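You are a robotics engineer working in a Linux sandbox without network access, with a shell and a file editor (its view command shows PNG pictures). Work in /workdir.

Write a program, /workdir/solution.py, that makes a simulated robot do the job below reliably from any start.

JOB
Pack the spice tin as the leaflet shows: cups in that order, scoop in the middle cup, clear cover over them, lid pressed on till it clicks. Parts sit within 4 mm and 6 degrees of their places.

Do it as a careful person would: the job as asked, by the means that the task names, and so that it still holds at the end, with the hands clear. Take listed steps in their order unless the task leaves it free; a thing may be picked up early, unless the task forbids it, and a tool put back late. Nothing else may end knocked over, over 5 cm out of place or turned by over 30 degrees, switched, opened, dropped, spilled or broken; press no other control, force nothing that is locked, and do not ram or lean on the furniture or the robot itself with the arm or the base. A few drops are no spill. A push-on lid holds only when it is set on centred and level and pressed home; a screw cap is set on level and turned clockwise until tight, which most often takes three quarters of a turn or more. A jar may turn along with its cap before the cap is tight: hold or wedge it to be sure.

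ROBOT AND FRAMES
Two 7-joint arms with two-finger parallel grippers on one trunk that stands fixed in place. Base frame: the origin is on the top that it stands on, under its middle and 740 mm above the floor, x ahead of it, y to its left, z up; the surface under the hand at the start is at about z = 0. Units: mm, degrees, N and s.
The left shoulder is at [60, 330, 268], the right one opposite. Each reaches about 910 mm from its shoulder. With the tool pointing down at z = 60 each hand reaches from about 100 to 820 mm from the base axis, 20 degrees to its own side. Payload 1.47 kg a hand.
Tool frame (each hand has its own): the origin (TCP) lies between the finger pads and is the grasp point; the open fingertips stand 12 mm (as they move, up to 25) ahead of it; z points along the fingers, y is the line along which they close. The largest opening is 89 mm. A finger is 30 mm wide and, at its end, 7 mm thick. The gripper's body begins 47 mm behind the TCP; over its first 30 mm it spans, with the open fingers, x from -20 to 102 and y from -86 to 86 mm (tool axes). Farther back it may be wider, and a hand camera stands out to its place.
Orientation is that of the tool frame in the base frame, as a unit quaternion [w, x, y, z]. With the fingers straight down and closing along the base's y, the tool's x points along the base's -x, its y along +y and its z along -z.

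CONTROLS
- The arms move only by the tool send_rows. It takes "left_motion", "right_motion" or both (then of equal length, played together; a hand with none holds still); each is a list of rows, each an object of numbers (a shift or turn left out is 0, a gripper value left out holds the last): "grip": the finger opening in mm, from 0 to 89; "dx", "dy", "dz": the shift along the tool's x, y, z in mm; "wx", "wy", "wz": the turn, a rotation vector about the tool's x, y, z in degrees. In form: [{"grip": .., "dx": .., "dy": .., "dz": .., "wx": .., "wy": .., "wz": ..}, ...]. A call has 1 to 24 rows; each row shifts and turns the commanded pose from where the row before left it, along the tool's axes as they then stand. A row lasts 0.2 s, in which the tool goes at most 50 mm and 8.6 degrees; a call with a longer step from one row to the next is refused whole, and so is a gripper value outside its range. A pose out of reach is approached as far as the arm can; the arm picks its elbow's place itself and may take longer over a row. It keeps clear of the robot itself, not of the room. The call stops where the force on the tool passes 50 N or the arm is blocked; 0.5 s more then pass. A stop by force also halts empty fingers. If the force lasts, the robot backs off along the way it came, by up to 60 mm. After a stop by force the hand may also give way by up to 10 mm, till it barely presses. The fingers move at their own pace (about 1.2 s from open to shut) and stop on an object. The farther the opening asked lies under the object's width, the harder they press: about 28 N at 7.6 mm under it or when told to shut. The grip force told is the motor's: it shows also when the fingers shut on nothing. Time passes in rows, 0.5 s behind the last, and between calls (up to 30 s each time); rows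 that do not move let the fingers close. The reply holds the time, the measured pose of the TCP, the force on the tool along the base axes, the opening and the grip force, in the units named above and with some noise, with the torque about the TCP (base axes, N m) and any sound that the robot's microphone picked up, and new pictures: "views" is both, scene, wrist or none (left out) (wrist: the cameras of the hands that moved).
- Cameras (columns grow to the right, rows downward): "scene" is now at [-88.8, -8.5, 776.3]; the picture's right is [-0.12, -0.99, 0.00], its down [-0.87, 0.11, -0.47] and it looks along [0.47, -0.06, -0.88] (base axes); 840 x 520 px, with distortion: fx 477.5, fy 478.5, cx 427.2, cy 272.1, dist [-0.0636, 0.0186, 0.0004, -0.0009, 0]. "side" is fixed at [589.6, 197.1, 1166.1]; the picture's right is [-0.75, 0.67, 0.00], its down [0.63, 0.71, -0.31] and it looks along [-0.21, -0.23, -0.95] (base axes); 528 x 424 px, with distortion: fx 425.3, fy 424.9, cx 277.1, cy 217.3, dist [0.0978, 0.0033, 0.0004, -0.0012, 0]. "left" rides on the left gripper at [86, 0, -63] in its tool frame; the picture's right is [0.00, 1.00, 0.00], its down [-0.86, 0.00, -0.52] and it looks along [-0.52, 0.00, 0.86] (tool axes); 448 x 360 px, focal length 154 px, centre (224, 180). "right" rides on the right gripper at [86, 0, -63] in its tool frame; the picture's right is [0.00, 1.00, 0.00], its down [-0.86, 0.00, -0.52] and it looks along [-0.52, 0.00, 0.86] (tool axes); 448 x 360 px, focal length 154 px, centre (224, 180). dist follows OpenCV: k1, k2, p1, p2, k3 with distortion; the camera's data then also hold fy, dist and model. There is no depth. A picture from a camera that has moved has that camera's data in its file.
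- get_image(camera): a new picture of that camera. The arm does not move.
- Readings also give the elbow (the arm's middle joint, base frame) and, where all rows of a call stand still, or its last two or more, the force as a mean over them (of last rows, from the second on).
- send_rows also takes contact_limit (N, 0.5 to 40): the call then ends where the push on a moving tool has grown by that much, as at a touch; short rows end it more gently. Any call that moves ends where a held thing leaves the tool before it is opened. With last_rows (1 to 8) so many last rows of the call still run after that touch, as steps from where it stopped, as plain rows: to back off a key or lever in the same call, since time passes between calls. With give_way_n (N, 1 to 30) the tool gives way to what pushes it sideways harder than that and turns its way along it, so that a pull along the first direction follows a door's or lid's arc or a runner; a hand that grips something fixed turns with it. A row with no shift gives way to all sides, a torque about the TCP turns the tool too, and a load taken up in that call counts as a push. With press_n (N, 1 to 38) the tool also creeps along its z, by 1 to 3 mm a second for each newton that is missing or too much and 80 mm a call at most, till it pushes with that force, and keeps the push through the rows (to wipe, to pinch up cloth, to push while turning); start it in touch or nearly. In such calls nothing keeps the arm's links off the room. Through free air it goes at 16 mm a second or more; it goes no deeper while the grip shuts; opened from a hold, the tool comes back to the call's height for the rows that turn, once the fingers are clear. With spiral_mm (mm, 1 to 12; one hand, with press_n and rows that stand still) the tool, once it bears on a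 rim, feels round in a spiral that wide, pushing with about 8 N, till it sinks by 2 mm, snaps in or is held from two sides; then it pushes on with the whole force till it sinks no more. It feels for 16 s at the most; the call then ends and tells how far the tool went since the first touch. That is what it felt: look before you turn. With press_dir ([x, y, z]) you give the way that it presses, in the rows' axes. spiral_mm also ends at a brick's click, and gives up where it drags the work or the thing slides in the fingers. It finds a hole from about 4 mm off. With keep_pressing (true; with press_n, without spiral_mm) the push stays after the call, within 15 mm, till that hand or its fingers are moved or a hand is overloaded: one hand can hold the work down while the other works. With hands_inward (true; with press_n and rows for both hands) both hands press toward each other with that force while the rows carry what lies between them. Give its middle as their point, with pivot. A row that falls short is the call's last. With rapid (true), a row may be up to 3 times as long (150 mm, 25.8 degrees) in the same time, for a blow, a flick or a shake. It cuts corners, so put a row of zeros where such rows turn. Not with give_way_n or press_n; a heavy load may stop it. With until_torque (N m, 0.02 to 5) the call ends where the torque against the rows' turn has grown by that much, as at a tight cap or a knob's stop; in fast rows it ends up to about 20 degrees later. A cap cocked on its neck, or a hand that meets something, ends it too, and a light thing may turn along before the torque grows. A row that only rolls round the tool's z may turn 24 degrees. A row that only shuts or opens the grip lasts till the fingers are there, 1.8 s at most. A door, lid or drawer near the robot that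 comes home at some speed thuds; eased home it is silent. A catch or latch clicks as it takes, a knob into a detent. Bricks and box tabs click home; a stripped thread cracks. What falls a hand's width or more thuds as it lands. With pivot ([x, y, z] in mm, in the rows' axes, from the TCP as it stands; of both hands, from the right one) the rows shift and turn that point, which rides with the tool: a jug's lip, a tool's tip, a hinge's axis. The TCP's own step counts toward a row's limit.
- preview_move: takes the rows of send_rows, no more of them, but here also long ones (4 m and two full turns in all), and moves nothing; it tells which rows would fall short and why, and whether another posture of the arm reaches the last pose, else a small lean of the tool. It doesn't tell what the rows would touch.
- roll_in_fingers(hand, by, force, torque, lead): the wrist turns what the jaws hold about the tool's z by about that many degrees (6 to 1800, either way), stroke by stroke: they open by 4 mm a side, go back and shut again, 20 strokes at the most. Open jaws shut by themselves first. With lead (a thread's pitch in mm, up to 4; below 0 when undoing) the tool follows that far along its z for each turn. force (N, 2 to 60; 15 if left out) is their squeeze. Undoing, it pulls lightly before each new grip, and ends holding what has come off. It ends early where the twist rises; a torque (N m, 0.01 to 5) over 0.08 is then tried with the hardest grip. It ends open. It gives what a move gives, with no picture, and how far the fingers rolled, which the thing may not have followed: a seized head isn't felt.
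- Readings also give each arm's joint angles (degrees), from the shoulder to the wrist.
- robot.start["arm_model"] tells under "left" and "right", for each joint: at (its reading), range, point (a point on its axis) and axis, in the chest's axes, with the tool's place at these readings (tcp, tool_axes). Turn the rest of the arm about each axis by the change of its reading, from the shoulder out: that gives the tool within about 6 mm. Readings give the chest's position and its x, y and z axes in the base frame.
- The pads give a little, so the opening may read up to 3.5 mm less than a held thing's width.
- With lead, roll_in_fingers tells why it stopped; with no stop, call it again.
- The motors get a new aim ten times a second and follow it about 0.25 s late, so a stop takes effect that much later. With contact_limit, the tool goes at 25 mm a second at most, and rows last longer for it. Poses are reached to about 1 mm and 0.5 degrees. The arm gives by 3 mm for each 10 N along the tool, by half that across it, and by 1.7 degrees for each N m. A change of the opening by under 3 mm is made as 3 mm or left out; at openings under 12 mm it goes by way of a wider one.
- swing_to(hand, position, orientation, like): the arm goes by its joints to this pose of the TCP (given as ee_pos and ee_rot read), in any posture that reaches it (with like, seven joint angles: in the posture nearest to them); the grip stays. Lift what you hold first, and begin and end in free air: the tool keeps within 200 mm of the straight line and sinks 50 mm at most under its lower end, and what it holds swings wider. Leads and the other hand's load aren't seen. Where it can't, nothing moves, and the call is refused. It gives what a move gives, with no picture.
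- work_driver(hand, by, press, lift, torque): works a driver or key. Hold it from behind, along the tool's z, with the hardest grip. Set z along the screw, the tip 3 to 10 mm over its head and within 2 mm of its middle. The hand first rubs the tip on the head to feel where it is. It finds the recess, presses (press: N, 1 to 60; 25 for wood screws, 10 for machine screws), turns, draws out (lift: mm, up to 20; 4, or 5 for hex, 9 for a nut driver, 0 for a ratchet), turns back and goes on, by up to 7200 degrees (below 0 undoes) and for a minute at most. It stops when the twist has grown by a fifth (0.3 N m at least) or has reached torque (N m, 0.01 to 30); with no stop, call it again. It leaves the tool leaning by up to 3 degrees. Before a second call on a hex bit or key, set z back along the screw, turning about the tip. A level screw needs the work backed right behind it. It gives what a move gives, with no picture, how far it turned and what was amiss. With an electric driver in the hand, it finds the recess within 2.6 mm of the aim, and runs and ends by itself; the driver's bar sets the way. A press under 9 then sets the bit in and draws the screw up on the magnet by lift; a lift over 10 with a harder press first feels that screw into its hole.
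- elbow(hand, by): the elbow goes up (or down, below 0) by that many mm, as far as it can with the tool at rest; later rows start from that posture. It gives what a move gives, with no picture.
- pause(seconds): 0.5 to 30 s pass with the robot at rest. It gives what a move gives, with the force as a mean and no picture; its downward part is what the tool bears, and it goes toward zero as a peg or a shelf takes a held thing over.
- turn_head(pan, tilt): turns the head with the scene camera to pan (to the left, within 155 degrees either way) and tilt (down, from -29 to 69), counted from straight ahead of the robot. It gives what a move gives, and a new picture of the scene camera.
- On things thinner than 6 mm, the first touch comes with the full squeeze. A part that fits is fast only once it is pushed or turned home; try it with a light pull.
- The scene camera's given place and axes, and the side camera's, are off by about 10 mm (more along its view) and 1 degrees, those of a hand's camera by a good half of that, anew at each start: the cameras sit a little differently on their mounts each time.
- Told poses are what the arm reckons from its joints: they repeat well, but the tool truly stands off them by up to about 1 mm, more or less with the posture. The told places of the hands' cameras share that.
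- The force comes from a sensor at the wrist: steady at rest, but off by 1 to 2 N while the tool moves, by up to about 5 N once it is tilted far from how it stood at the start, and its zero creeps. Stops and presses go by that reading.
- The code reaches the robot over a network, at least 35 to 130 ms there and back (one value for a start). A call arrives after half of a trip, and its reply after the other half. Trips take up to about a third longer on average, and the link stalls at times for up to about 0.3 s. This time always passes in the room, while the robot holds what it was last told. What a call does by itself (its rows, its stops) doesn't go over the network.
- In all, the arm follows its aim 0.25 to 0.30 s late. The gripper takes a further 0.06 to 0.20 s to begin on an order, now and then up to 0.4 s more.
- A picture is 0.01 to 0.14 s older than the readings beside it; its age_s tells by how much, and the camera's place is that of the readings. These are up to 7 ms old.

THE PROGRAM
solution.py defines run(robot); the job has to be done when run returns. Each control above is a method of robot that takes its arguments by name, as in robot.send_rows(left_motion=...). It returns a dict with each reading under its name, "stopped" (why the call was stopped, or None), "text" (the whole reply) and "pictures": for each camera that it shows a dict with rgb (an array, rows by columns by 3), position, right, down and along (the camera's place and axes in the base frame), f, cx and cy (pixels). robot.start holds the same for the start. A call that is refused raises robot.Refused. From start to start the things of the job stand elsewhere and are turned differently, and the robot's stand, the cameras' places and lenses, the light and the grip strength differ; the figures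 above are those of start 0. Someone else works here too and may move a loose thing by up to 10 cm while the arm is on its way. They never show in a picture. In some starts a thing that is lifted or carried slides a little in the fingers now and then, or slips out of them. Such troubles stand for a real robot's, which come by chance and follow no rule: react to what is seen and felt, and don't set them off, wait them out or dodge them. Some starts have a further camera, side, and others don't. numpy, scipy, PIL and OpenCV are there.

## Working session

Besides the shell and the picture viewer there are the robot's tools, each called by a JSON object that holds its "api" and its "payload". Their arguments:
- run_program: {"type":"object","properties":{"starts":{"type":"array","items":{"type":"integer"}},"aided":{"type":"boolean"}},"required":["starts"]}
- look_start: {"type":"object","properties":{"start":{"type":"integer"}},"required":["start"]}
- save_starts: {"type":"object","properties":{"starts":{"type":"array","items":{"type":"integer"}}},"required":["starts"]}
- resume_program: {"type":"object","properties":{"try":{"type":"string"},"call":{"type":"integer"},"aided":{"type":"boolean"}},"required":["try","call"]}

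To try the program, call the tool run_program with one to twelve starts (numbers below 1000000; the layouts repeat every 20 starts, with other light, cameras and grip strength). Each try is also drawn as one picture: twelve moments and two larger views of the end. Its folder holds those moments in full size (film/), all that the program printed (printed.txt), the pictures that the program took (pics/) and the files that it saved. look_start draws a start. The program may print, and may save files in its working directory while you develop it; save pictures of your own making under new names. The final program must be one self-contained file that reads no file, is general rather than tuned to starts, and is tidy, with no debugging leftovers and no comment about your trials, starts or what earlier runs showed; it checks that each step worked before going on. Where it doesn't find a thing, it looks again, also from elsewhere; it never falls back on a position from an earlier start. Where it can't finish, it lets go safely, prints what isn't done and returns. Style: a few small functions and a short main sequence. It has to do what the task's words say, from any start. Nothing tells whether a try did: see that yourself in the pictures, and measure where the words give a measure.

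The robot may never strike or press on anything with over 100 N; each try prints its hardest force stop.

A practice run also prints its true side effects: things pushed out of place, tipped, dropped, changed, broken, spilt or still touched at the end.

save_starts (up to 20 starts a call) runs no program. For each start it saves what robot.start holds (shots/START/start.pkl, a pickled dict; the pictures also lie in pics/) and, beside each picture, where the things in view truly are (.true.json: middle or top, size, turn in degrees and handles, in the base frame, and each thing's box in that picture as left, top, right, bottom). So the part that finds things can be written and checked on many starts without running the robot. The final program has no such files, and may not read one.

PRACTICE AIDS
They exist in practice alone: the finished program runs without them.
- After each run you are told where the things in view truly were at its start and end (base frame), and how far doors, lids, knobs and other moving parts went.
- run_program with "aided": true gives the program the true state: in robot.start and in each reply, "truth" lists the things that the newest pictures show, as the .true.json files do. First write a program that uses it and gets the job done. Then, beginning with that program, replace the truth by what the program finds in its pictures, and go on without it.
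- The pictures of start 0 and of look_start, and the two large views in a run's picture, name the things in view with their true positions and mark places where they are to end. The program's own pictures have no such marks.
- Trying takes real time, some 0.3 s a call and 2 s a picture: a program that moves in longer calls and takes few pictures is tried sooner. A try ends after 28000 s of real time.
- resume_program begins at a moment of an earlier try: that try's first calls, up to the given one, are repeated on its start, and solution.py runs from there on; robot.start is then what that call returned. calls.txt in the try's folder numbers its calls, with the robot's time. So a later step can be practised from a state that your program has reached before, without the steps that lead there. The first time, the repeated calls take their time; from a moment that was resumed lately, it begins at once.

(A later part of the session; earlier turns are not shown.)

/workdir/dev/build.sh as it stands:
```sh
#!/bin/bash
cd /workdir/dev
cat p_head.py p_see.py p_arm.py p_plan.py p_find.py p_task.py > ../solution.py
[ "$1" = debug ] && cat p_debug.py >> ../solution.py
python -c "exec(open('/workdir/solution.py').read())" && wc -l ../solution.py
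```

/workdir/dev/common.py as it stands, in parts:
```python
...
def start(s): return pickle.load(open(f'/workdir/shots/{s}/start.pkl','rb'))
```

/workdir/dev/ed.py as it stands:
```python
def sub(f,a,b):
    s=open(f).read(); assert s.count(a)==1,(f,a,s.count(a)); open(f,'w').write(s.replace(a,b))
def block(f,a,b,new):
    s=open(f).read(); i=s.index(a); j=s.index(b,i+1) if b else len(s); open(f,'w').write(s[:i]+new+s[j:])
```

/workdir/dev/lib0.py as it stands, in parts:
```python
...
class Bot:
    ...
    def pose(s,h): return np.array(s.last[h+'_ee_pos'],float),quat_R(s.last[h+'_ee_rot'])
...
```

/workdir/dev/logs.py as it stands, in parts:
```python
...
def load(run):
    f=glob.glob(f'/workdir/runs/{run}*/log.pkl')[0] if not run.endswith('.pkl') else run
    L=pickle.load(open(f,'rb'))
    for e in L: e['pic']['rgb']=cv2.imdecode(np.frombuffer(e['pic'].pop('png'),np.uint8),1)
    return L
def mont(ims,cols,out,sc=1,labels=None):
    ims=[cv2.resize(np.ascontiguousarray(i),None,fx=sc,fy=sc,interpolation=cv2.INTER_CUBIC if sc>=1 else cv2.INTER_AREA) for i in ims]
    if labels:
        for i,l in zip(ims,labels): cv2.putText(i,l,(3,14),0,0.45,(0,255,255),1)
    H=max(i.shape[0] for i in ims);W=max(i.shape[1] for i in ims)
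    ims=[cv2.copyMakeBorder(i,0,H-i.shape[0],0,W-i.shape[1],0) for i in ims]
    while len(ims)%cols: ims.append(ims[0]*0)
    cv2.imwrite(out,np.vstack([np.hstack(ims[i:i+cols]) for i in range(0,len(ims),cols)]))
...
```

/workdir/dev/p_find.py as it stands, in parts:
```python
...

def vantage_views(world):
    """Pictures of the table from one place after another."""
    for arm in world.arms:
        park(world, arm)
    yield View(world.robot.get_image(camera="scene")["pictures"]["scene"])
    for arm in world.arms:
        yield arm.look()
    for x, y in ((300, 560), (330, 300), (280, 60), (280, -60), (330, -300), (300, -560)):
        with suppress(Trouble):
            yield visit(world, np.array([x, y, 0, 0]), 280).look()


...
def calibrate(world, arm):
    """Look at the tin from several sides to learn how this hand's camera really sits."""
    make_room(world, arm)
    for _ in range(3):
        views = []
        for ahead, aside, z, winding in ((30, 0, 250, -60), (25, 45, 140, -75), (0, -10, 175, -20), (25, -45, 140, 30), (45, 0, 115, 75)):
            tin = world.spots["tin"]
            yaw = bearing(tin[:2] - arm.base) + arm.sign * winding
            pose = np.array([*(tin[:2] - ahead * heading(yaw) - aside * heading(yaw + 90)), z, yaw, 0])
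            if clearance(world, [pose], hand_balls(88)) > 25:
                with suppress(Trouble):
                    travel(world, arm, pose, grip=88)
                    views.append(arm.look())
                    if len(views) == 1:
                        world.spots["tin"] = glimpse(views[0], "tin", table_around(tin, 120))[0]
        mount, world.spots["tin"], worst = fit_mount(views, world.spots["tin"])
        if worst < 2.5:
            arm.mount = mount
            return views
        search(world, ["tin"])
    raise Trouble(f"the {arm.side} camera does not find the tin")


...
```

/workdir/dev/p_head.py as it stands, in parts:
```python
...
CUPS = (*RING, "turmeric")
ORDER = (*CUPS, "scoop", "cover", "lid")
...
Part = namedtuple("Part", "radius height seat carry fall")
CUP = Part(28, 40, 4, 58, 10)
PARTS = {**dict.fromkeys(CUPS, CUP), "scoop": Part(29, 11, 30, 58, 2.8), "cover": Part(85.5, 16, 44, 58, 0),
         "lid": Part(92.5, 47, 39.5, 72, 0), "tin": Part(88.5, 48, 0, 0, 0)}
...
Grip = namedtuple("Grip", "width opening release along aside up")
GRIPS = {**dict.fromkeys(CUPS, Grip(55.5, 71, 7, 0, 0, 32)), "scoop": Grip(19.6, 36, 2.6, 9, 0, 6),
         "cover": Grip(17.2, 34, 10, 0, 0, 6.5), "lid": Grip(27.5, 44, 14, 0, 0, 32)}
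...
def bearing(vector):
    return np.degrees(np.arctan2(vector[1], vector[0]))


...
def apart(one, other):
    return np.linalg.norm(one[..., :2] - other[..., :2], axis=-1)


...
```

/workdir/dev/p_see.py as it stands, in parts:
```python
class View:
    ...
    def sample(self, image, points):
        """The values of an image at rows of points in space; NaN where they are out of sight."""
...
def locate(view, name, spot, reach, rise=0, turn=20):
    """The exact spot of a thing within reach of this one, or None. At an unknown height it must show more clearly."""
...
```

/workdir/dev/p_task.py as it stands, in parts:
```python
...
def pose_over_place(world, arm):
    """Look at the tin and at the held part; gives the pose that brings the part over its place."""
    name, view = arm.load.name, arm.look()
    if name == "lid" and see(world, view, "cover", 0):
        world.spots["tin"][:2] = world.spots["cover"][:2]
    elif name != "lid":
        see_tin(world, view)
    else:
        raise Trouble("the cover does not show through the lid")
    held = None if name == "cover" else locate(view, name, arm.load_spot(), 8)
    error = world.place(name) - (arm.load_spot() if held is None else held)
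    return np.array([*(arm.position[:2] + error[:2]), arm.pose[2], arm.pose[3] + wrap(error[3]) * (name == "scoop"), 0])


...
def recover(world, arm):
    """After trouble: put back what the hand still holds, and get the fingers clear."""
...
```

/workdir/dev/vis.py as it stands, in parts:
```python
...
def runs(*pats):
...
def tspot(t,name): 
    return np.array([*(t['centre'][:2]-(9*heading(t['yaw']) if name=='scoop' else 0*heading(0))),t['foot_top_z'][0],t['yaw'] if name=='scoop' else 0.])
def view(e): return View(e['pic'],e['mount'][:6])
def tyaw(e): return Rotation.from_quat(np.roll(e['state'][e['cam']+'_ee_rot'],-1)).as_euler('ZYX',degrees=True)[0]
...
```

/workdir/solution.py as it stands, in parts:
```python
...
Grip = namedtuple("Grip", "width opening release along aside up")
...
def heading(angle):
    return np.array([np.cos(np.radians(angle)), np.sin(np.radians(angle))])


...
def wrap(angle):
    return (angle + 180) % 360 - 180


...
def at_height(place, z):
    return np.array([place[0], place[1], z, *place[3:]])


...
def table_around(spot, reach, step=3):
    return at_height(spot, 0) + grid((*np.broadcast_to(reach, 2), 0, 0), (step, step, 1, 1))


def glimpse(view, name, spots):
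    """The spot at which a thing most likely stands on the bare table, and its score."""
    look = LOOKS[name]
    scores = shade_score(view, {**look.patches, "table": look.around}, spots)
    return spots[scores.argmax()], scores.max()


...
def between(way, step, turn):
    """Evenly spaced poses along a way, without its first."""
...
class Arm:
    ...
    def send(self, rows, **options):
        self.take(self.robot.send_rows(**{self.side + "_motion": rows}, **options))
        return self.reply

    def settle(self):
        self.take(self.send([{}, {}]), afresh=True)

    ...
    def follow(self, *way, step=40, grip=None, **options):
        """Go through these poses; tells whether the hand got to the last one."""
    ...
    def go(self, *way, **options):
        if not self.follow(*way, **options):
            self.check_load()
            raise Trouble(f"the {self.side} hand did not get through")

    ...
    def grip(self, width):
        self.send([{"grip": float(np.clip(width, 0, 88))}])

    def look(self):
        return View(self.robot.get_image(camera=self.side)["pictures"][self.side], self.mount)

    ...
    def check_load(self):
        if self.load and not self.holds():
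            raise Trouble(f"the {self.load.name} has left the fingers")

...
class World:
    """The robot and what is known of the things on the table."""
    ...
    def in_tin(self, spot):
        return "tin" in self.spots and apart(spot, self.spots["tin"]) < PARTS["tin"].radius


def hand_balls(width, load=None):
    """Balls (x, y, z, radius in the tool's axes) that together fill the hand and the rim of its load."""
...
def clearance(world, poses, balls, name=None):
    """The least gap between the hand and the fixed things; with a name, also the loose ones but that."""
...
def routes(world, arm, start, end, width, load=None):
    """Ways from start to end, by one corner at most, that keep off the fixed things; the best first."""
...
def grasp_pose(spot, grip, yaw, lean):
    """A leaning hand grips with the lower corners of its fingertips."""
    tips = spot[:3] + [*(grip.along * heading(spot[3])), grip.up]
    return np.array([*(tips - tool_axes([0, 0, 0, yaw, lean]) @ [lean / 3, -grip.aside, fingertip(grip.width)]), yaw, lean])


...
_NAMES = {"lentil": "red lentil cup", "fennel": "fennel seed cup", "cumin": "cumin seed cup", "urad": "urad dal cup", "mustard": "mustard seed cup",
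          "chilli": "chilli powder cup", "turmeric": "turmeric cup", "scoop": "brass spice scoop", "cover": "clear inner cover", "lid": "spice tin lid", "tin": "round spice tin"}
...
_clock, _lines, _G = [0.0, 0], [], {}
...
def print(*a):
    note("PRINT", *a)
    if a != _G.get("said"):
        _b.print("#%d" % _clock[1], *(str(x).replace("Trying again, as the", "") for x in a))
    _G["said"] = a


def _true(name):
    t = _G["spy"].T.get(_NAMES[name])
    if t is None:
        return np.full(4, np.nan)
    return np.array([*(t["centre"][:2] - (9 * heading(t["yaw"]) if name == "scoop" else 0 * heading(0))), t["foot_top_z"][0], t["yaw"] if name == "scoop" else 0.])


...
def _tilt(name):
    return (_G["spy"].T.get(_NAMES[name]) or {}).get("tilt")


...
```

```bash
cd /workdir/dev; grep -n "PLAN scoop" ../runs/030_start64/notes.txt; sed 's/array//g; s/  */ /g' ../runs/030_start64/notes.txt | awk '/PLAN scoop/{f=1} f' | cut -c1-170 | head -8
cat > x_drop.py <<'E'


def _run(robot):
    robot.start["arm_model"] = {"left": {"point": [[60, 330, 0]]}, "right": {"point": [[60, -330, 0]]}}
    world = World(robot)
    arm = world.arms[1]
    arm.look()
    home = _true("scoop")
    for up, fall, release in ((6, 3, 2.6), (7, 1.5, 2.6), (7.5, 0.7, 2.6), (7.5, 0, 2.6), (7, 1.5, 4.5), (7, 1.5, 1.9)):
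        out = []
        for k in range(11):
            s = _true("scoop")
            grasp = grasp_pose(s, Grip(19.6, 36, 2.6, 9, 0, up), arm.pose[3] + wrap(2 * (s[3] - arm.pose[3])) / 2, 0)
            arm.follow(at_height(grasp, 50), grasp, step=8, grip=30)
            arm.grip(7.6)
            if arm.width < 16:
                out.append("miss")
                arm.follow(at_height(grasp, 50), grip=30)
                arm.look()
                continue
            over = grasp_pose(home, Grip(19.6, 36, 2.6, 9, 0, up), arm.pose[3] + wrap(2 * (home[3] - arm.pose[3])) / 2, 0)
            arm.follow(at_height(grasp, 60), at_height(over, 60), step=15)
            arm.follow(at_height(over, grasp[2] + fall), step=2.5, contact_limit=3)
            arm.look()
            a, za = _true("scoop"), arm.position[2] - grasp[2]
            arm.grip(arm.width + release)
            arm.settle()
            arm.follow(at_height(arm.pose, 60), step=10)
            arm.look()
            d = _true("scoop") - a
            out.append("%.1f:%+.0f%+.0f%+.0fd" % (za, d[:2] @ heading(a[3]), d[:2] @ heading(a[3] + 90), wrap(d[3])))
        _b.print(up, fall, release, " ".join(out))
    _G["world"].spots["tin"] = np.zeros(4)
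E
./build.sh debug; cat x_drop.py >> ../solution.py
```

```text
205: 324.2 #258 PLAN scoop right 19.6 [378.5 -81.3  31.  -65.4   0. ] [215.8  41.2  89.   90.    0. ] packs
 324.2 #258 PLAN scoop right 19.6 [378.5 -81.3 31. -65.4 0. ] [215.8 41.2 89. 90. 0. ] packs
 326.1 #260 follow right [378.5 -81.3 110. -65.4 0. ] miss [-0.2 0.5 0.1] 35.7
 326.1 #261 sight scoop True [382.6 -89.8 0. 114.6] err [-0.3 0.3 0. -1.4] tilt 0
 327.4 #262 follow right [378.9 -81.6 75. -65.4 0. ] miss [-0.3 0.2 -0.4] 35.7
 327.4 #263 sight scoop True [382.6 -89.9 0. 115.5] err [-0.3 0.2 0. -0.5] tilt 0
 330.1 #264 follow right [378.7 -81.8 31. -64.5 0. ] miss [0.9 0.1 0.2] 35.7
 331.6 #265 grip 7.6 19.8
 333.1 #266 follow right [378.7 -81.8 89. -64.5 0. ] miss [-0.3 -0.1 0.3] 19.8
1062 ../solution.py
```

{"api": "resume_program", "payload": {"try": "030_start64", "call": 263, "aided": true}}

```text
start 64: the program ran to its end; ended at 1085 s after 605 calls; force stops 0; side effects: none; picture: runs/031_start64/film.png
truly, at the start (base frame, mm): round spice tin middle [215.0, 41.0, 24.0], turned -92.0 degrees; turmeric cup middle [451.0, -85.0, 20.0], turned 52.0 degrees; chilli powder cup middle [432.0, 328.0, 20.0], turned 159.0 degrees; mustard seed cup middle [228.0, -125.0, 20.0], turned 37.0 degrees; urad dal cup middle [199.0, 252.0, 20.0], turned -21.0 degrees; cumin seed cup middle [395.0, 117.0, 20.0], turned -154.0 degrees; fennel seed cup middle [327.0, 227.0, 20.0], turned 3.0 degrees; red lentil cup middle [366.0, 20.0, 20.0], turned -128.0 degrees; brass spice scoop middle [379.0, -82.0, 6.0], turned 116.0 degrees; clear inner cover middle [239.0, 496.0, 8.0], turned -165.0 degrees; spice tin lid middle [493.0, -368.0, 24.0], turned -154.0 degrees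; leaflet middle [627.0, 134.0, 133.0], turned -83.0 degrees
truly, at the end (base frame, mm): round spice tin middle [215.0, 41.0, 24.0], turned -92.0 degrees; turmeric cup middle [215.0, 41.0, 24.0], turned 54.0 degrees; chilli powder cup middle [272.0, 42.0, 24.0], turned 101.0 degrees; mustard seed cup middle [243.0, 93.0, 24.0], turned 34.0 degrees; urad dal cup middle [185.0, 91.0, 24.0], turned -22.0 degrees; cumin seed cup middle [156.0, 42.0, 24.0], turned -155.0 degrees; fennel seed cup middle [187.0, -10.0, 24.0], turned 6.0 degrees; red lentil cup middle [244.0, -8.0, 24.0], turned -141.0 degrees; brass spice scoop middle [380.0, -83.0, 6.0], turned 116.0 degrees; clear inner cover middle [239.0, 496.0, 8.0], turned -165.0 degrees; spice tin lid middle [493.0, -368.0, 24.0], turned -154.0 degrees; leaflet middle [627.0, 134.0, 133.0], turned -83.0 degrees
6 3 2.6 2.7:-1-0+0d 2.4:+0+0+0d 2.5:-1+0+0d 2.3:-0-1+0d 1.9:+0+1+0d 2.2:+0+0+0d 3.4:-1-0+0d 2.1:-1+0+0d 2.8:-1+0+0d 3.0:-1-0+0d 2.3:-1-0+0d
7 1.5 2.6 0.9:+0+0+0d 1.5:+0+0+0d 1.5:+0+0+0d 1.4:-1+0+0d 1.5:-1+0+1d 1.6:+0+0+0d 1.5:+0+0+0d 1.8:+0+0+0d 2.1:-0-1+0d 1.5:+0+0+0d 1.8:-1+0+0d
7.5 0.7 2.6 0.7:+0+0+0d 1.5:+0+0+0d 1.4:+0+0+0d 0.9:+0+0+0d 1.1:+0+0+0d 0.7:+0+0+0d 1.1:+0+0+0d 1.4:+0+0+0d 1.2:+0+0+0d 1.7:+0+0+0d 1.0:-1+0+0d
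7.5 0 2.6 0.3:+0+0+0d 0.2:+0+0+0d 0.2:+0+0+0d 0.6:+0+0+0d 0.3:+0+0+0d 0.4:+0+0+0d 0.4:-1+0+0d 0.5:+0+0+0d 0.2:+0+0+0d -0.1:+0+0+0d 1.0:-0-1-1d
7 1.5 4.5 1.6:+0+0+0d 1.5:+0+0+0d 1.7:+0+0+0d 1.7:+0+0+0d 1.0:-0-1+0d 1.8:+0+0+0d 1.7:-0-1+0d 1.5:+0+0+0d 1.2:+0+1+0d 2.0:-1+0+0d 1.0:+0+0+0d
7 1.5 1.9 2.0:-1-0+0d 2.0:-1+0+0d 1.4:-1+0+0d 2.0:-1-0+0d 1.3:+0+0+0d 1.4:-1+0+0d 2.2:-1-0+0d 1.4:+0+0+0d 1.9:-1+0+0d 1.5:+0+0+0d 2.0:-0-1+0d
#605 BAD len 0.8, fen 1.4, cum 1.8, ura 1.3, mus 2.3, chi 1.1, tur 0.0, sco 220.1 z-30 -154deg, cov 455.6 z-44, lid 494.5 z-40 turn 0
END t 1085 cpu 6.5
```

```bash
cd /workdir/dev; cat > s18.py <<'E'
from vis import *
ims=[];lab=[]
for b,L in runs(*sys.argv[1:]):
    n=0
    for i,e in enumerate(L):
        if e['tag']=='look_round':
            t=e['T']['scoop']; v=view(e); s=tspot(t,'scoop')
            r=locate(v,'scoop',np.array([*s[:2],30,-90]),10)
            print(b[-2:],round(tyaw(e)),round(e['state'][e['cam']+'_ee_pos'][2]),t['yaw'],None if r is None else (r-s).round(1),end=' | ' if (n+1)%6 else '\n')
            n+=1
            if n>6: continue
            g=np.stack(np.meshgrid(np.linspace(34,-34,230),np.linspace(34,-34,230),indexing='ij'),-1)
            c=np.array(e['T']['tin']['centre'][:2])
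            P=np.concatenate([g+c,np.full((230,230,1),39.7)],-1)
            im=np.nan_to_num(v.sample(np.float32(e['pic']['rgb']),P))[...,::-1].astype(np.uint8).copy()
            ims.append(im); lab.append('%s %d y%d e%s'%(b[-2:],round(tyaw(e)),t['yaw'],None if r is None else round((r-s)[3])))
mont(ims,6,'/workdir/view/a.png',1,lab)
E
python s18.py '030*' | sed 's/  */ /g; s/\[ /[/g; s/ \]/]/g'
```

```text
63 90 72 -82.0 [-0.6 1.7 0. 2.5] | 63 90 72 -82.0 [0.1 2.1 0. 3.8] | 63 45 71 -82.0 [-1. 1.5 0. 2.] | 63 0 72 -82.0 [-5.2 5.8 0. -6.4] | 63 0 110 -82.0 [-0.9 1.4 0. 1.5] | 63 -45 72 -82.0 [-0.1 1.6 0. 1.1]
63 90 72 -82.0 [-0.3 1.7 0. 2.5] | 63 90 73 -82.0 [0. 2.6 0. 0.5] | 63 45 71 -82.0 [-1. 1.7 0. 2.7] | 63 0 72 -82.0 [-1.3 1.3 0. -12.9] | 63 0 111 -82.0 [-0.7 1.5 0. 0.9] | 63 -45 72 -82.0 [0. 1.6 0. -0.2]
63 90 72 -82.0 [-0.8 0.7 0. 2.9] | 63 90 72 -82.0 [-0.3 1.6 0. -2.5] | 63 45 72 -82.0 [-0.9 0.5 0. 1.8] | 63 0 72 -82.0 [-5.2 4.9 0. -6.1] | 63 0 111 -82.0 [-6.8 1.9 0. -1.5] | 63 -45 72 -82.0 [-0.1 1.3 0. 2.]
63 90 73 -82.0 [-0.6 1. 0. 2.5] | 63 90 72 -82.0 [0.1 1.7 0. 0.2] | 63 45 72 -82.0 [-0.8 0.7 0. 2.2] | 63 0 73 -82.0 [-5.8 7.2 0. -4.1] | 63 0 110 -82.0 [-1. 0.7 0. 1.1] | 63 -45 72 -82.0 [-0.3 1.2 0. 0.8]
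64 90 72 -90.0 [-1. 0.6 0. 5.5] | 64 90 72 -90.0 [-0.9 0.7 0. 3.5] | 64 45 72 -90.0 [-1. 0.6 0. 1.8] | 64 0 72 -90.0 [0.6 2.2 0. -2.2] | 64 0 111 -90.0 [-0.5 0.8 0. 1.8] | 64 -45 71 -90.0 [-0.4 1.2 0. 0.7]
64 90 72 -92.0 [-0.4 0.7 0. 0.8] | 64 90 72 -92.0 [-0.6 0.7 0. 2.] | 64 45 72 -92.0 [-0.3 0.6 0. 2.3] | 64 0 72 -92.0 [0.8 1.4 0. 0.5] | 64 0 110 -92.0 [-0.2 0.8 0. 1.6] | 64 -45 72 -92.0 [0.3 1.4 0. -0.1]
64 90 72 -92.0 [-0.7 0.8 0. -1.5] | 64 90 72 -92.0 [-0.6 0.4 0. 5.8] | 64 45 72 -92.0 [-0.1 0.4 0. 0.5] | 64 0 72 -92.0 [-8.5 7.1 0. 6.] | 64 0 110 -92.0 [0.1 1.1 0. 1.1] | 64 -45 72 -92.0 [0.4 1.4 0. 1.2]
64 90 72 -92.0 [-0.6 0.5 0. 5.1] | 64 90 72 -92.0 [-1.2 0.7 0. 5.5] | 64 45 73 -92.0 [-0.6 0.5 0. 1.3] | 64 0 72 -92.0 [0.1 1. 0. 0.2] | 64 0 110 -92.0 [-0.6 0.8 0. 2.5] | 64 -45 72 -92.0 [0.1 1.1 0. 0.2]
65 90 73 -89.0 [-0.6 -0.3 0. 1.2] | 65 90 72 -89.0 [0.3 -0.6 0. 1.9] | 65 45 72 -89.0 [-0.4 -0.7 0. 1.9] | 65 0 72 -89.0 [-8.7 4.4 0. 1.] | 65 0 110 -89.0 [-0.3 0.1 0. 1.7] | 65 -45 72 -89.0 [0.4 0.6 0. 0.5]
65 90 72 -81.0 [-0.4 -1.1 0. 0.8] | 65 90 71 -81.0 [-0.9 -0.6 0. 5.] | 65 45 72 -81.0 [-1.7 -1. 0. 1.2] | 65 0 73 -81.0 [-1.4 0.2 0. 9.7] | 65 0 110 -81.0 [-1.4 -0.4 0. 1.8] | 65 -45 71 -81.0 [-0.6 0.3 0. 0.3]
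65 90 72 -80.0 [-0.1 -0.7 0. 1.5] | 65 90 72 -80.0 [-0.3 -0.3 0. 4.] | 65 45 71 -80.0 [-1.1 -0.5 0. 2.5] | 65 0 73 -80.0 [-5.9 2.6 0. -7.4] | 65 0 110 -80.0 [-1.2 0.6 0. 2.2] | 65 -45 72 -80.0 [-0.3 0.7 0. 0.2]
65 90 72 -92.0 [-0.1 -0.5 0. 2.] | 65 90 72 -92.0 [-0.3 -0.1 0. 2.] | 65 45 73 -92.0 [-1. -0.6 0. 1.3] | 65 0 72 -92.0 [-0.9 0.3 0. 1.5] | 65 0 110 -92.0 [-0.5 0.5 0. 1.1] | 65 -45 73 -92.0 [0. 0.5 0. -0.5]
66 -90 72 -90.0 [-2. 1.1 0. 6.] | 66 -90 72 -90.0 [-1.9 1. 0. 2.7] | 66 -45 72 -90.0 [-1.8 1.6 0. 0.8] | 66 0 72 -90.0 [-2.7 0.6 0. 1.2] | 66 0 111 -90.0 [-2.3 1.6 0. 2.] | 66 45 71 -90.0 [-3. 0.8 0. 2.]
66 -90 72 -81.0 [-1.6 0.4 0. 5.2] | 66 -90 72 -81.0 [-1.3 0.8 0. 3.6] | 66 -45 72 -81.0 [-1.2 1.6 0. 0.5] | 66 0 72 -81.0 [-7.5 4.4 0. -5.] | 66 0 110 -81.0 [-1.8 1.4 0. 1.5] | 66 45 72 -81.0 [-2.4 0.7 0. 1.7]
66 -90 72 -99.0 [-1.5 1.3 0. 4.8] | 66 -90 72 -99.0 [-1.7 1.4 0. 5.] | 66 -45 72 -99.0 [-1.1 1.9 0. 0.2] | 66 0 72 -99.0 [-2. 1.2 0. 1.9] | 66 0 110 -99.0 [-1.6 1.5 0. 1.5] | 66 45 72 -99.0 [-2.4 0.8 0. 1.6]
66 -90 72 -105.0 [-1.4 1.6 0. 5.] | 66 -90 72 -105.0 [-1.7 1.3 0. 4.8] | 66 -45 72 -105.0 [-0.8 1.7 0. 0.3] | 66 0 72 -105.0 [-1.4 1.2 0. 12.3] | 66 0 110 -105.0 [-1.3 1. 0. 19.2] | 66 45 72 -105.0 [-2.8 0.9 0. 7.]
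68 90 72 -90.0 [-1.3 0.6 0. 2.] | 68 90 72 -90.0 [-1.6 1.1 0. 6.2] | 68 45 72 -90.0 [-1.7 1.1 0. 2.7] | 68 0 72 -90.0 [0.1 1.6 0. 0.7] | 68 0 110 -90.0 [-0.6 2. 0. 1.8] | 68 -45 72 -90.0 [0.1 0.7 0. 1.3]
68 90 72 -90.0 [-1.9 0.3 0. 1.1] | 68 90 72 -90.0 [-2. 0.7 0. 6.] | 68 45 72 -90.0 [-2.2 1.3 0. 2.] | 68 0 72 -90.0 [-0.3 1.9 0. -0.9] | 68 0 110 -90.0 [-9.3 9.5 0. 3.6] | 68 -45 72 -90.0 [-0.7 0.5 0. 1.4]
68 90 72 -90.0 [-2.1 0.8 0. -0.6] | 68 90 72 -90.0 [-2.2 0.9 0. 5.8] | 68 45 72 -90.0 [-1.3 0.8 0. 0.5] | 68 0 72 -90.0 [-0.6 1.6 0. 0.2] | 68 0 111 -90.0 [-1. 2.1 0. 1.8] | 68 -45 72 -90.0 [-0.3 1. 0. 0.8]
68 90 72 -91.0 [-1.5 1.2 0. 0.5] | 68 90 72 -91.0 [-1.7 1.6 0. 5.9] | 68 45 72 -91.0 [-1.3 1.8 0. 1.] | 68 0 73 -91.0 [0.1 2.3 0. 0.5] | 68 0 110 -91.0 [-0.6 2.4 0. 1.5] | 68 -45 72 -91.0 [-0.1 1.7 0. 1.5]
```

View /workdir/view/a.png

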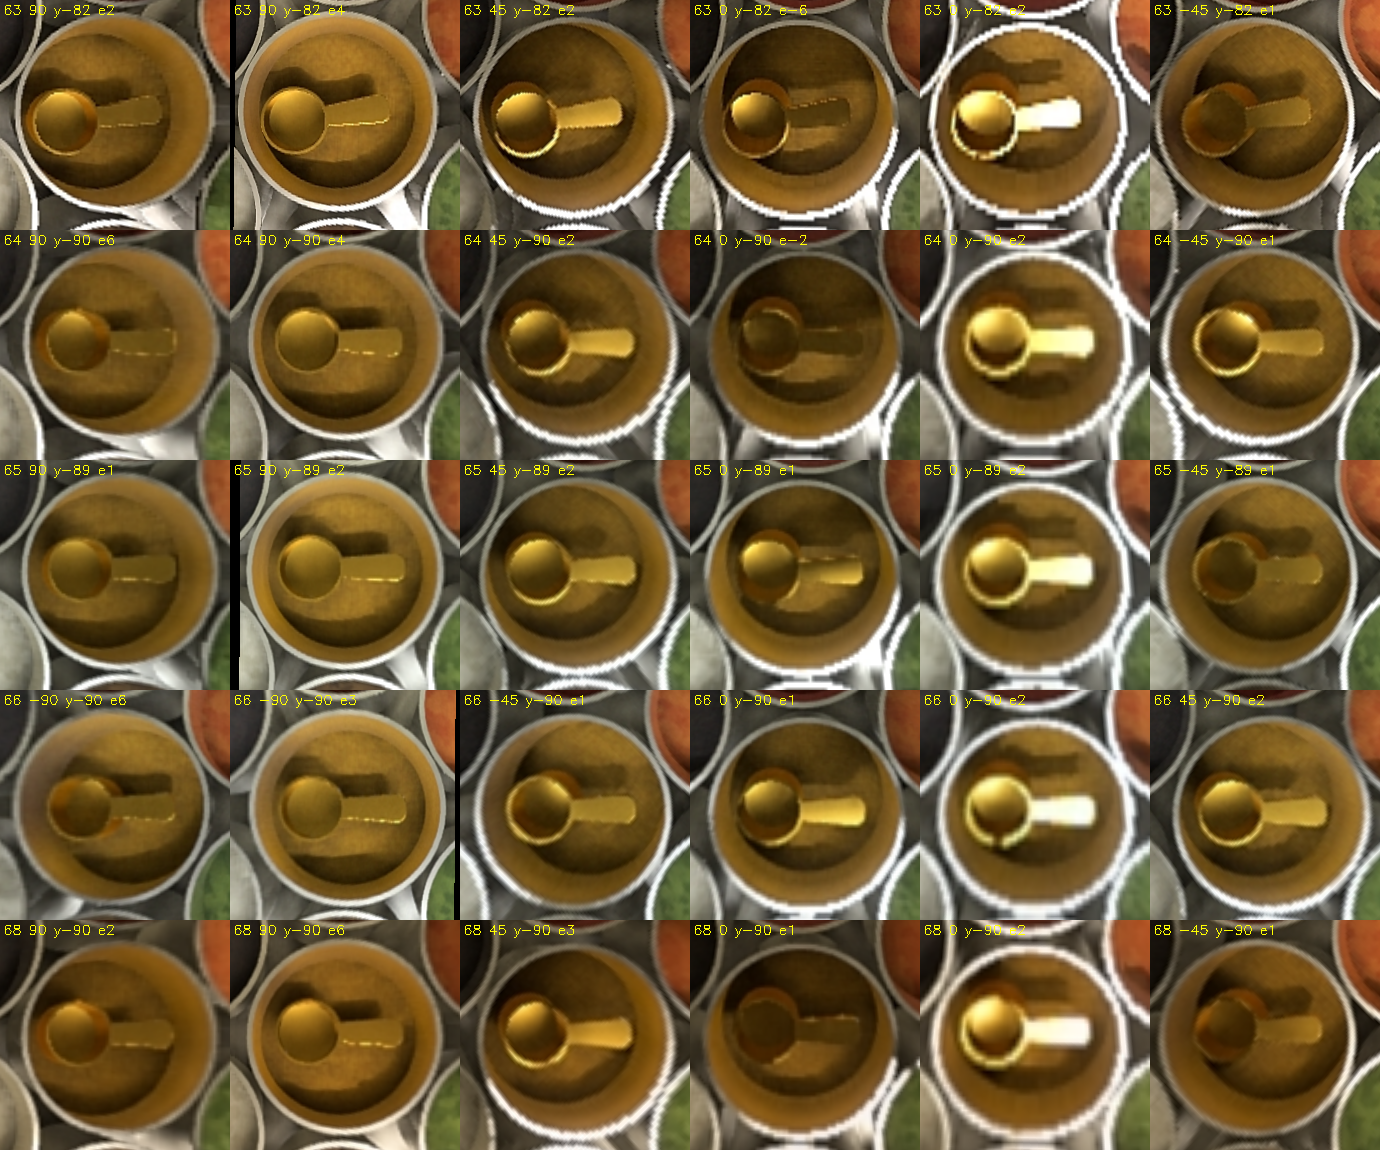

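```bash
cd /workdir/dev
python - <<'E'
from vis import *
ims=[];lab=[]
for pat,name in (('030_start67','turmeric'),('022_start53',None),('012_start24',None)):
  for b,L in runs(pat):
    first=None;n=0
    for e in L:
        for k in CUPS:
            t=e['truth'].get(NAMES[k])
            if t and t.get('tilt',0)>15:
                if first is None: first=t; print(b,e['call'],k,t, e['T']['tin']['centre'])
                if e['cam']!='scene' and n<4 and np.hypot(*(np.array(t['centre'][:2])-e['pic']['position'][:2]))<200:
                    n+=1; ims.append(e['pic']['rgb'][::-1,::-1,::-1]); lab.append('%s %d %s'%(b,e.get('call',0),t['tilt']))
mont(ims,4,'/workdir/view/a.png',1,lab)
E
sed 's/array//g; s/  */ /g' ../runs/030_start67/notes.txt | awk '{n=substr($2,2)+0; if(n>=262&&n<=280)print}' | cut -c1-165
```

```text
030_start67 278 turmeric {'name': 'turmeric cup', 'centre': [455.0, 68.0, 26.0], 'size': [56.0, 55.0, 40.0], 'yaw': -87.0, 'tilt': 84, 'foot_top_z': [-8.0, 60.0]} [345.0, 141.0, 24.0]
022_start53 107 fennel {'name': 'fennel seed cup', 'centre': [329.0, 43.0, 30.0], 'size': [56.0, 55.0, 40.0], 'yaw': 175.0, 'tilt': 84, 'foot_top_z': [-1.0, 61.0]} [387.0, 59.0, 24.0]
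012_start24 58 lentil {'name': 'red lentil cup', 'centre': [263.0, 11.0, 30.0], 'size': [56.0, 55.0, 40.0], 'yaw': -139.0, 'tilt': 84, 'foot_top_z': [-7.0, 67.0]} [215.0, 41.0, 24.0]
 336.0 #263 follow left [ 484.4 43.7 113.7 -150. 0. ] miss [0.5 0.8 0.3] 70.7
 336.0 #264 sight turmeric True [484.5 43.9 0. 0. ] err [ 0.5 -1.1 0. 0. ] tilt 0
 337.4 #265 follow left [ 484.5 43.9 78.7 -150. 0. ] miss [ 0.2 -0. 0.6] 70.7
 337.4 #266 sight turmeric True [484.7 43.7 0. 0. ] err [ 0.7 -1.3 0. 0. ] tilt 0
 339.6 #267 follow left [ 484.7 43.7 53.7 -150. 0. ] miss [-0.5 0.2 -0.6] 70.7
 341.0 #268 grip 43.5 55.5
 342.7 #269 follow left [ 484.7 43.7 111.7 -150. 0. ] miss [-0.4 -0.4 0.5] 55.5
 344.3 #271 STOPPED stopped in row 6 (left hand): the held thing left the tool; the commanded pose is now the measured one [364.1, 129.1, 111.2] [250.2, -619.2, 380.
 345.4 #272 follow left [ 345.7 140.5 111.7 -150. 0. ] FAILED miss [ 18.1 -11.3 -0.6] 44.0
 345.4 #272 PRINT Trying again, as the turmeric has left the fingers.
 347.7 #274 grip 54.0 54.0
 348.7 #275 follow left [ 363.8 129.2 120. -150. -0.2] miss [ 0.2 -0.3 0.9] 54.0
 350.1 #277 follow left [ 364.1 129.2 137.3 -150. 0. ] miss [-0.5 -0.3 -0.3] 88.1
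 350.1 #278 tin tin (([ 0.7, -0.7, 0. , 0. ]), ([ 0. , -0.3, 0. , 0. ])) 0
 350.1 #278 FALLEN turmeric False [364.1 129.2 0. 0. ] [455. 68. -8. 0.] 84
 350.1 #278 sight turmeric False [364.1 129.2 0. 0. ] err [-90.9 61.2 8. 0. ] tilt 84 off place [ 18.4 -11.1 -4. 0. ]
 351.6 #279 follow left [ 364.1 129.2 150. -150. 0. ] miss [ 0.1 0.3 -0.4] 88.1
```

View /workdir/view/a.png

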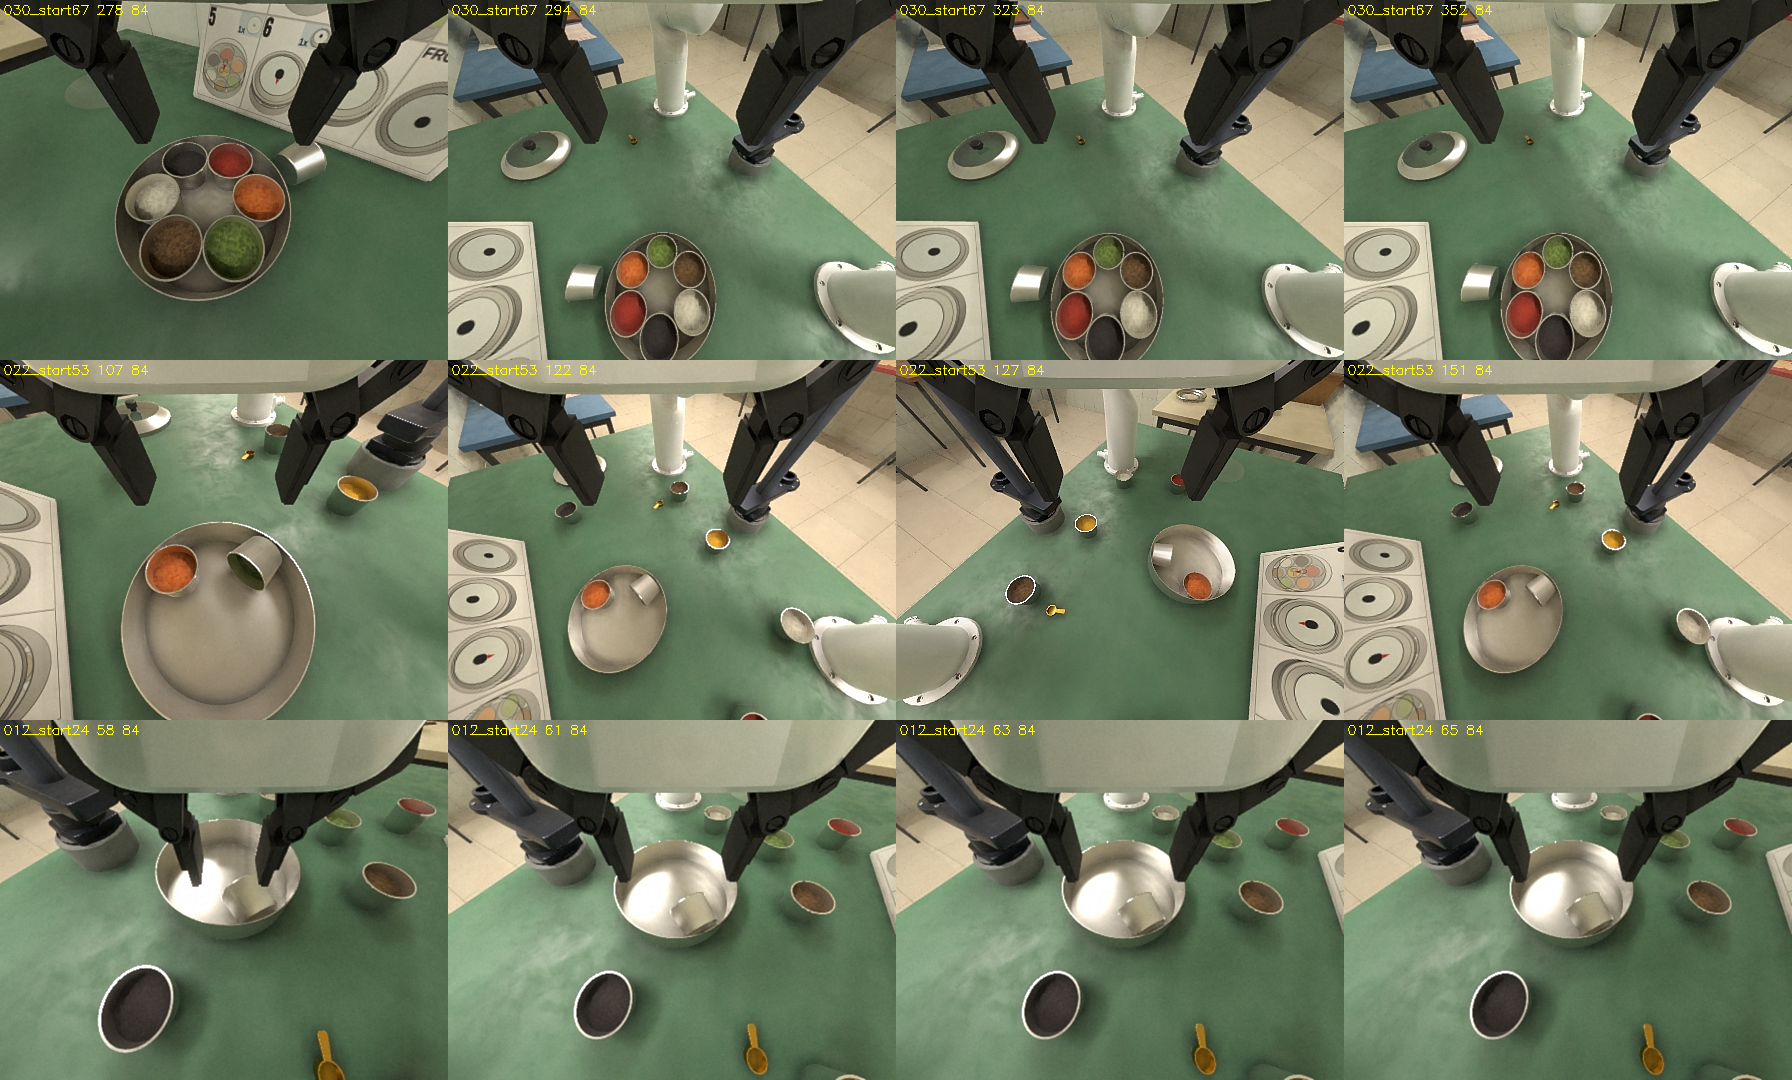

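```bash
cd /workdir; cat dev/inject.py; cat dev/t_slip.py | head -30; for d in runs/01[2-9]_* runs/02[29]_* runs/030_*; do [ -f $d/printed.txt ] && echo -n "$(basename $d): $(grep -oE "[a-z]+ has left" $d/printed.txt | cut -d' ' -f1 | tr '\n' ' '); "; done
```

```text
_align, _hit = align, set()


def align(world, arm):
    pose = _align(world, arm)
    if arm.load.name in ("cover", "lid") and arm.load.name not in _hit:
        _hit.add(arm.load.name)
        pose[:2] += 3 * heading(1000 * pose[0])
    return pose
def run(robot):
    world = World(robot)
    for arm in world.arms:
        arm.follow([at_height(arm.pose, 380)], grip=88)
    for arm in world.arms:
        arm.swing(park_pose(arm)); arm.parked = True
    for cam in ("scene", "left", "right"):
        world.look(cam, "survey")
    k = 0
    for name in sorted(CUPS, key=lambda n: world.spots[n][1]):
        if min(np.linalg.norm(world.spots[name][:2] - a.base) for a in world.arms) < 175: continue
        k += 1
        try:
            arm, grasp, over = plan(world, name)
            deep = 20 * (k % 2)
            travel(world, arm, at_height(grasp, 100), grip=72)
            world.look(arm.side, "sight " + name)
            grasp[:2] = world.spots[name][:2]; grasp[2] -= deep
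            arm.go(at_height(grasp, 100)); arm.go(grasp, step=20); arm.grip(44)
            def state(m):
                t = robot.T[NAMES[name]]
                note("STATE", name, "deep" if deep else "shallow", m, np.round(arm.axes.T @ (np.array(t["centre"]) - arm.position)), "z", t["foot_top_z"][0], "tilt", t["tilt"], "w", arm.width, arm.reply[arm.side + "_grip_force"], arm.reply["stopped"] or "")
            state("grip")
            ok = arm.follow([at_height(grasp, grasp[2] + 58)], step=15); state("lift")
            if ok:
                ok = arm.follow([at_height(grasp, grasp[2] + 58) + [-30, 0, 0, 30, 0], at_height(grasp, grasp[2] + 58)], step=10); state("carry")
            if ok:
                arm.go(at_height(grasp, grasp[2] + 12), step=20); lower(arm, grasp[2] - 2)
            arm.grip(72); arm.rise(110)
        except Trouble as t:
012_start20: ; 012_start21: ; 012_start22: ; 012_start23: ; 012_start24: ; 012_start25: ; 012_start26: ; 012_start27: ; 012_start28: ; 012_start29: ; 013_start20: ; 013_start23: ; 013_start26: ; 014_start26: ; 015_start20: chilli turmeric ; 015_start26: ; 015_start30: ; 015_start31: ; 015_start32: ; 015_start33: ; 015_start34: ; 015_start35: ; 015_start36: ; 015_start37: ; 015_start38: lid ; 015_start39: ; 016_start33: ; 017_start34: ; 018_start34: ; 019_start34: ; 022_start40: cumin mustard lid ; 022_start41: ; 022_start42: ; 022_start44: ; 022_start46: ; 022_start48: cumin urad urad ; 022_start50: cover ; 022_start51: ; 022_start52: fennel ; 022_start53: fennel ; 022_start54: ; 022_start59: ; 029_start43: ; 029_start45: ; 029_start47: ; 029_start48: ; 029_start49: ; 029_start55: mustard ; 029_start56: lentil lid ; 029_start57: chilli ; 029_start58: lid ; 029_start60: ; 029_start61: ; 029_start62: urad ; 030_start63: ; 030_start64: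 ; 030_start65: ; 030_start66: urad chilli ; 030_start67: mustard turmeric ; 030_start68: ; 
```

```bash
cd /workdir/dev; python - <<'E'
from ed import *
sub('p_head.py','Part(29, 11, 30, 58, 2.8)','Part(29, 11, 30, 58, 1.2)')
sub('p_head.py','"scoop": Grip(19.6, 36, 2.6, 9, 0, 6)','"scoop": Grip(19.6, 36, 2.6, 9, 0, 7.3)')
sub('p_task.py','held = None if name == "cover" else','held = None if name in ("scoop", "cover") else')
sub('p_find.py','''def vantage_views(world):''','''def look_from(world, arm, spot, yaw, z, ahead, aside=0):
    """A list with the picture taken when the spot lies so far ahead of the hand; empty if it cannot get there."""
    pose = np.array([*(spot[:2] - ahead * heading(yaw) - aside * heading(yaw + 90)), z, yaw, 0])
    if clearance(world, [pose], hand_balls(88)) > 25:
        with suppress(Trouble):
            travel(world, arm, pose, grip=88)
            return [arm.look()]
    return []


def vantage_views(world):''')
block('p_find.py','''        views = []
        for ahead, aside, z, winding''','''        mount, world.spots["tin"], worst''','''        views = []
        for winding, *where in ((-60, 250, 30, 0), (-75, 140, 25, 45), (-20, 175, 0, -10), (30, 140, 25, -45), (75, 115, 45, 0)):
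            tin = world.spots["tin"]
            views += look_from(world, arm, tin, bearing(tin[:2] - arm.base) + arm.sign * winding, *where)
            if len(views) == 1:
                world.spots["tin"] = glimpse(views[0], "tin", table_around(tin, 120))[0]
''')
E
cat > inject.py <<'E'


_travel0, _rng = travel, None


class _Done(Exception):
    pass


def _drop(world, arm, end):
    way = next(routes(world, arm, arm.pose, end, arm.width, arm.load.name))
    poses = between([arm.pose, *way], 30, 6.5)
    near = [k for k, p in enumerate(poses) if apart(p, world.spots["tin"]) < 135] or [0]
    k = max(near[_rng.integers(len(near))] - 1, 0)
    first = max(k - 12, 0)
    if first:
        arm.go(*poses[:first], step=31)
    rows = arm.rows(poses[first:k + 2])
    rows[k - first]["grip"] = arm.width + 10.
    arm.send(rows)
    arm.grip(arm.load.grip.width - 12)
    arm.settle()
    arm.look()
    name = arm.load.name
    _b.print("DROP", name, "at r %.0f" % apart(poses[k], world.spots["tin"]), "-> r %.0f" % apart(_true(name), _true("tin")), "away %.0f" % apart(_true(name), arm.position),
             "z", _G["spy"].T[_NAMES[name]]["centre"][2], "tilt", _tilt(name))


def travel(world, arm, end, grip=None):
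    global _rng
    if _rng is None:
        _rng = np.random.default_rng(int(abs(world.robot.start["left_ee_pos"][0]) * 1000 + abs(world.robot.start["right_ee_pos"][1]) * 10))
        _G["first"], _G["drops"] = _rng.integers(7), 0
    if arm.load and arm.load.name in DROPPED and ORDER.index(arm.load.name) >= _G["first"] and world.in_tin(end) and _G["drops"] < MOST and _rng.random() < CHANCE:
        _G["drops"] += 1
        _drop(world, arm, end)
        after_drop(world, arm)
        arm.check_load()
    return _travel0(world, arm, end, grip)


def after_drop(world, arm):
    pass
E
cat > x_data.py <<'E'


DROPPED, MOST, CHANCE = CUPS, 7, 1


def look_toppled(world, arm, spot, z):
    out = bearing(spot[:2] - arm.base)
    for winding in sorted((-135, -45, 45, 135), reverse=arm.pose[3] > out):
        look_from(world, arm, spot, out + winding, z, -25)


def after_drop(world, arm):
    name = arm.load.name
    if _tilt(name) > 8:
        recover(world, arm)
        look_toppled(world, arm, arm.pose.copy(), 170)
        look_toppled(world, arm, _true(name), 115)
        raise _Done


_run1 = _run


def _run(robot):
    with suppress(_Done):
        _run1(robot)
_report = lambda: None
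E
./build.sh debug; cat inject.py x_data.py >> ../solution.py
```

```text
1067 ../solution.py
```

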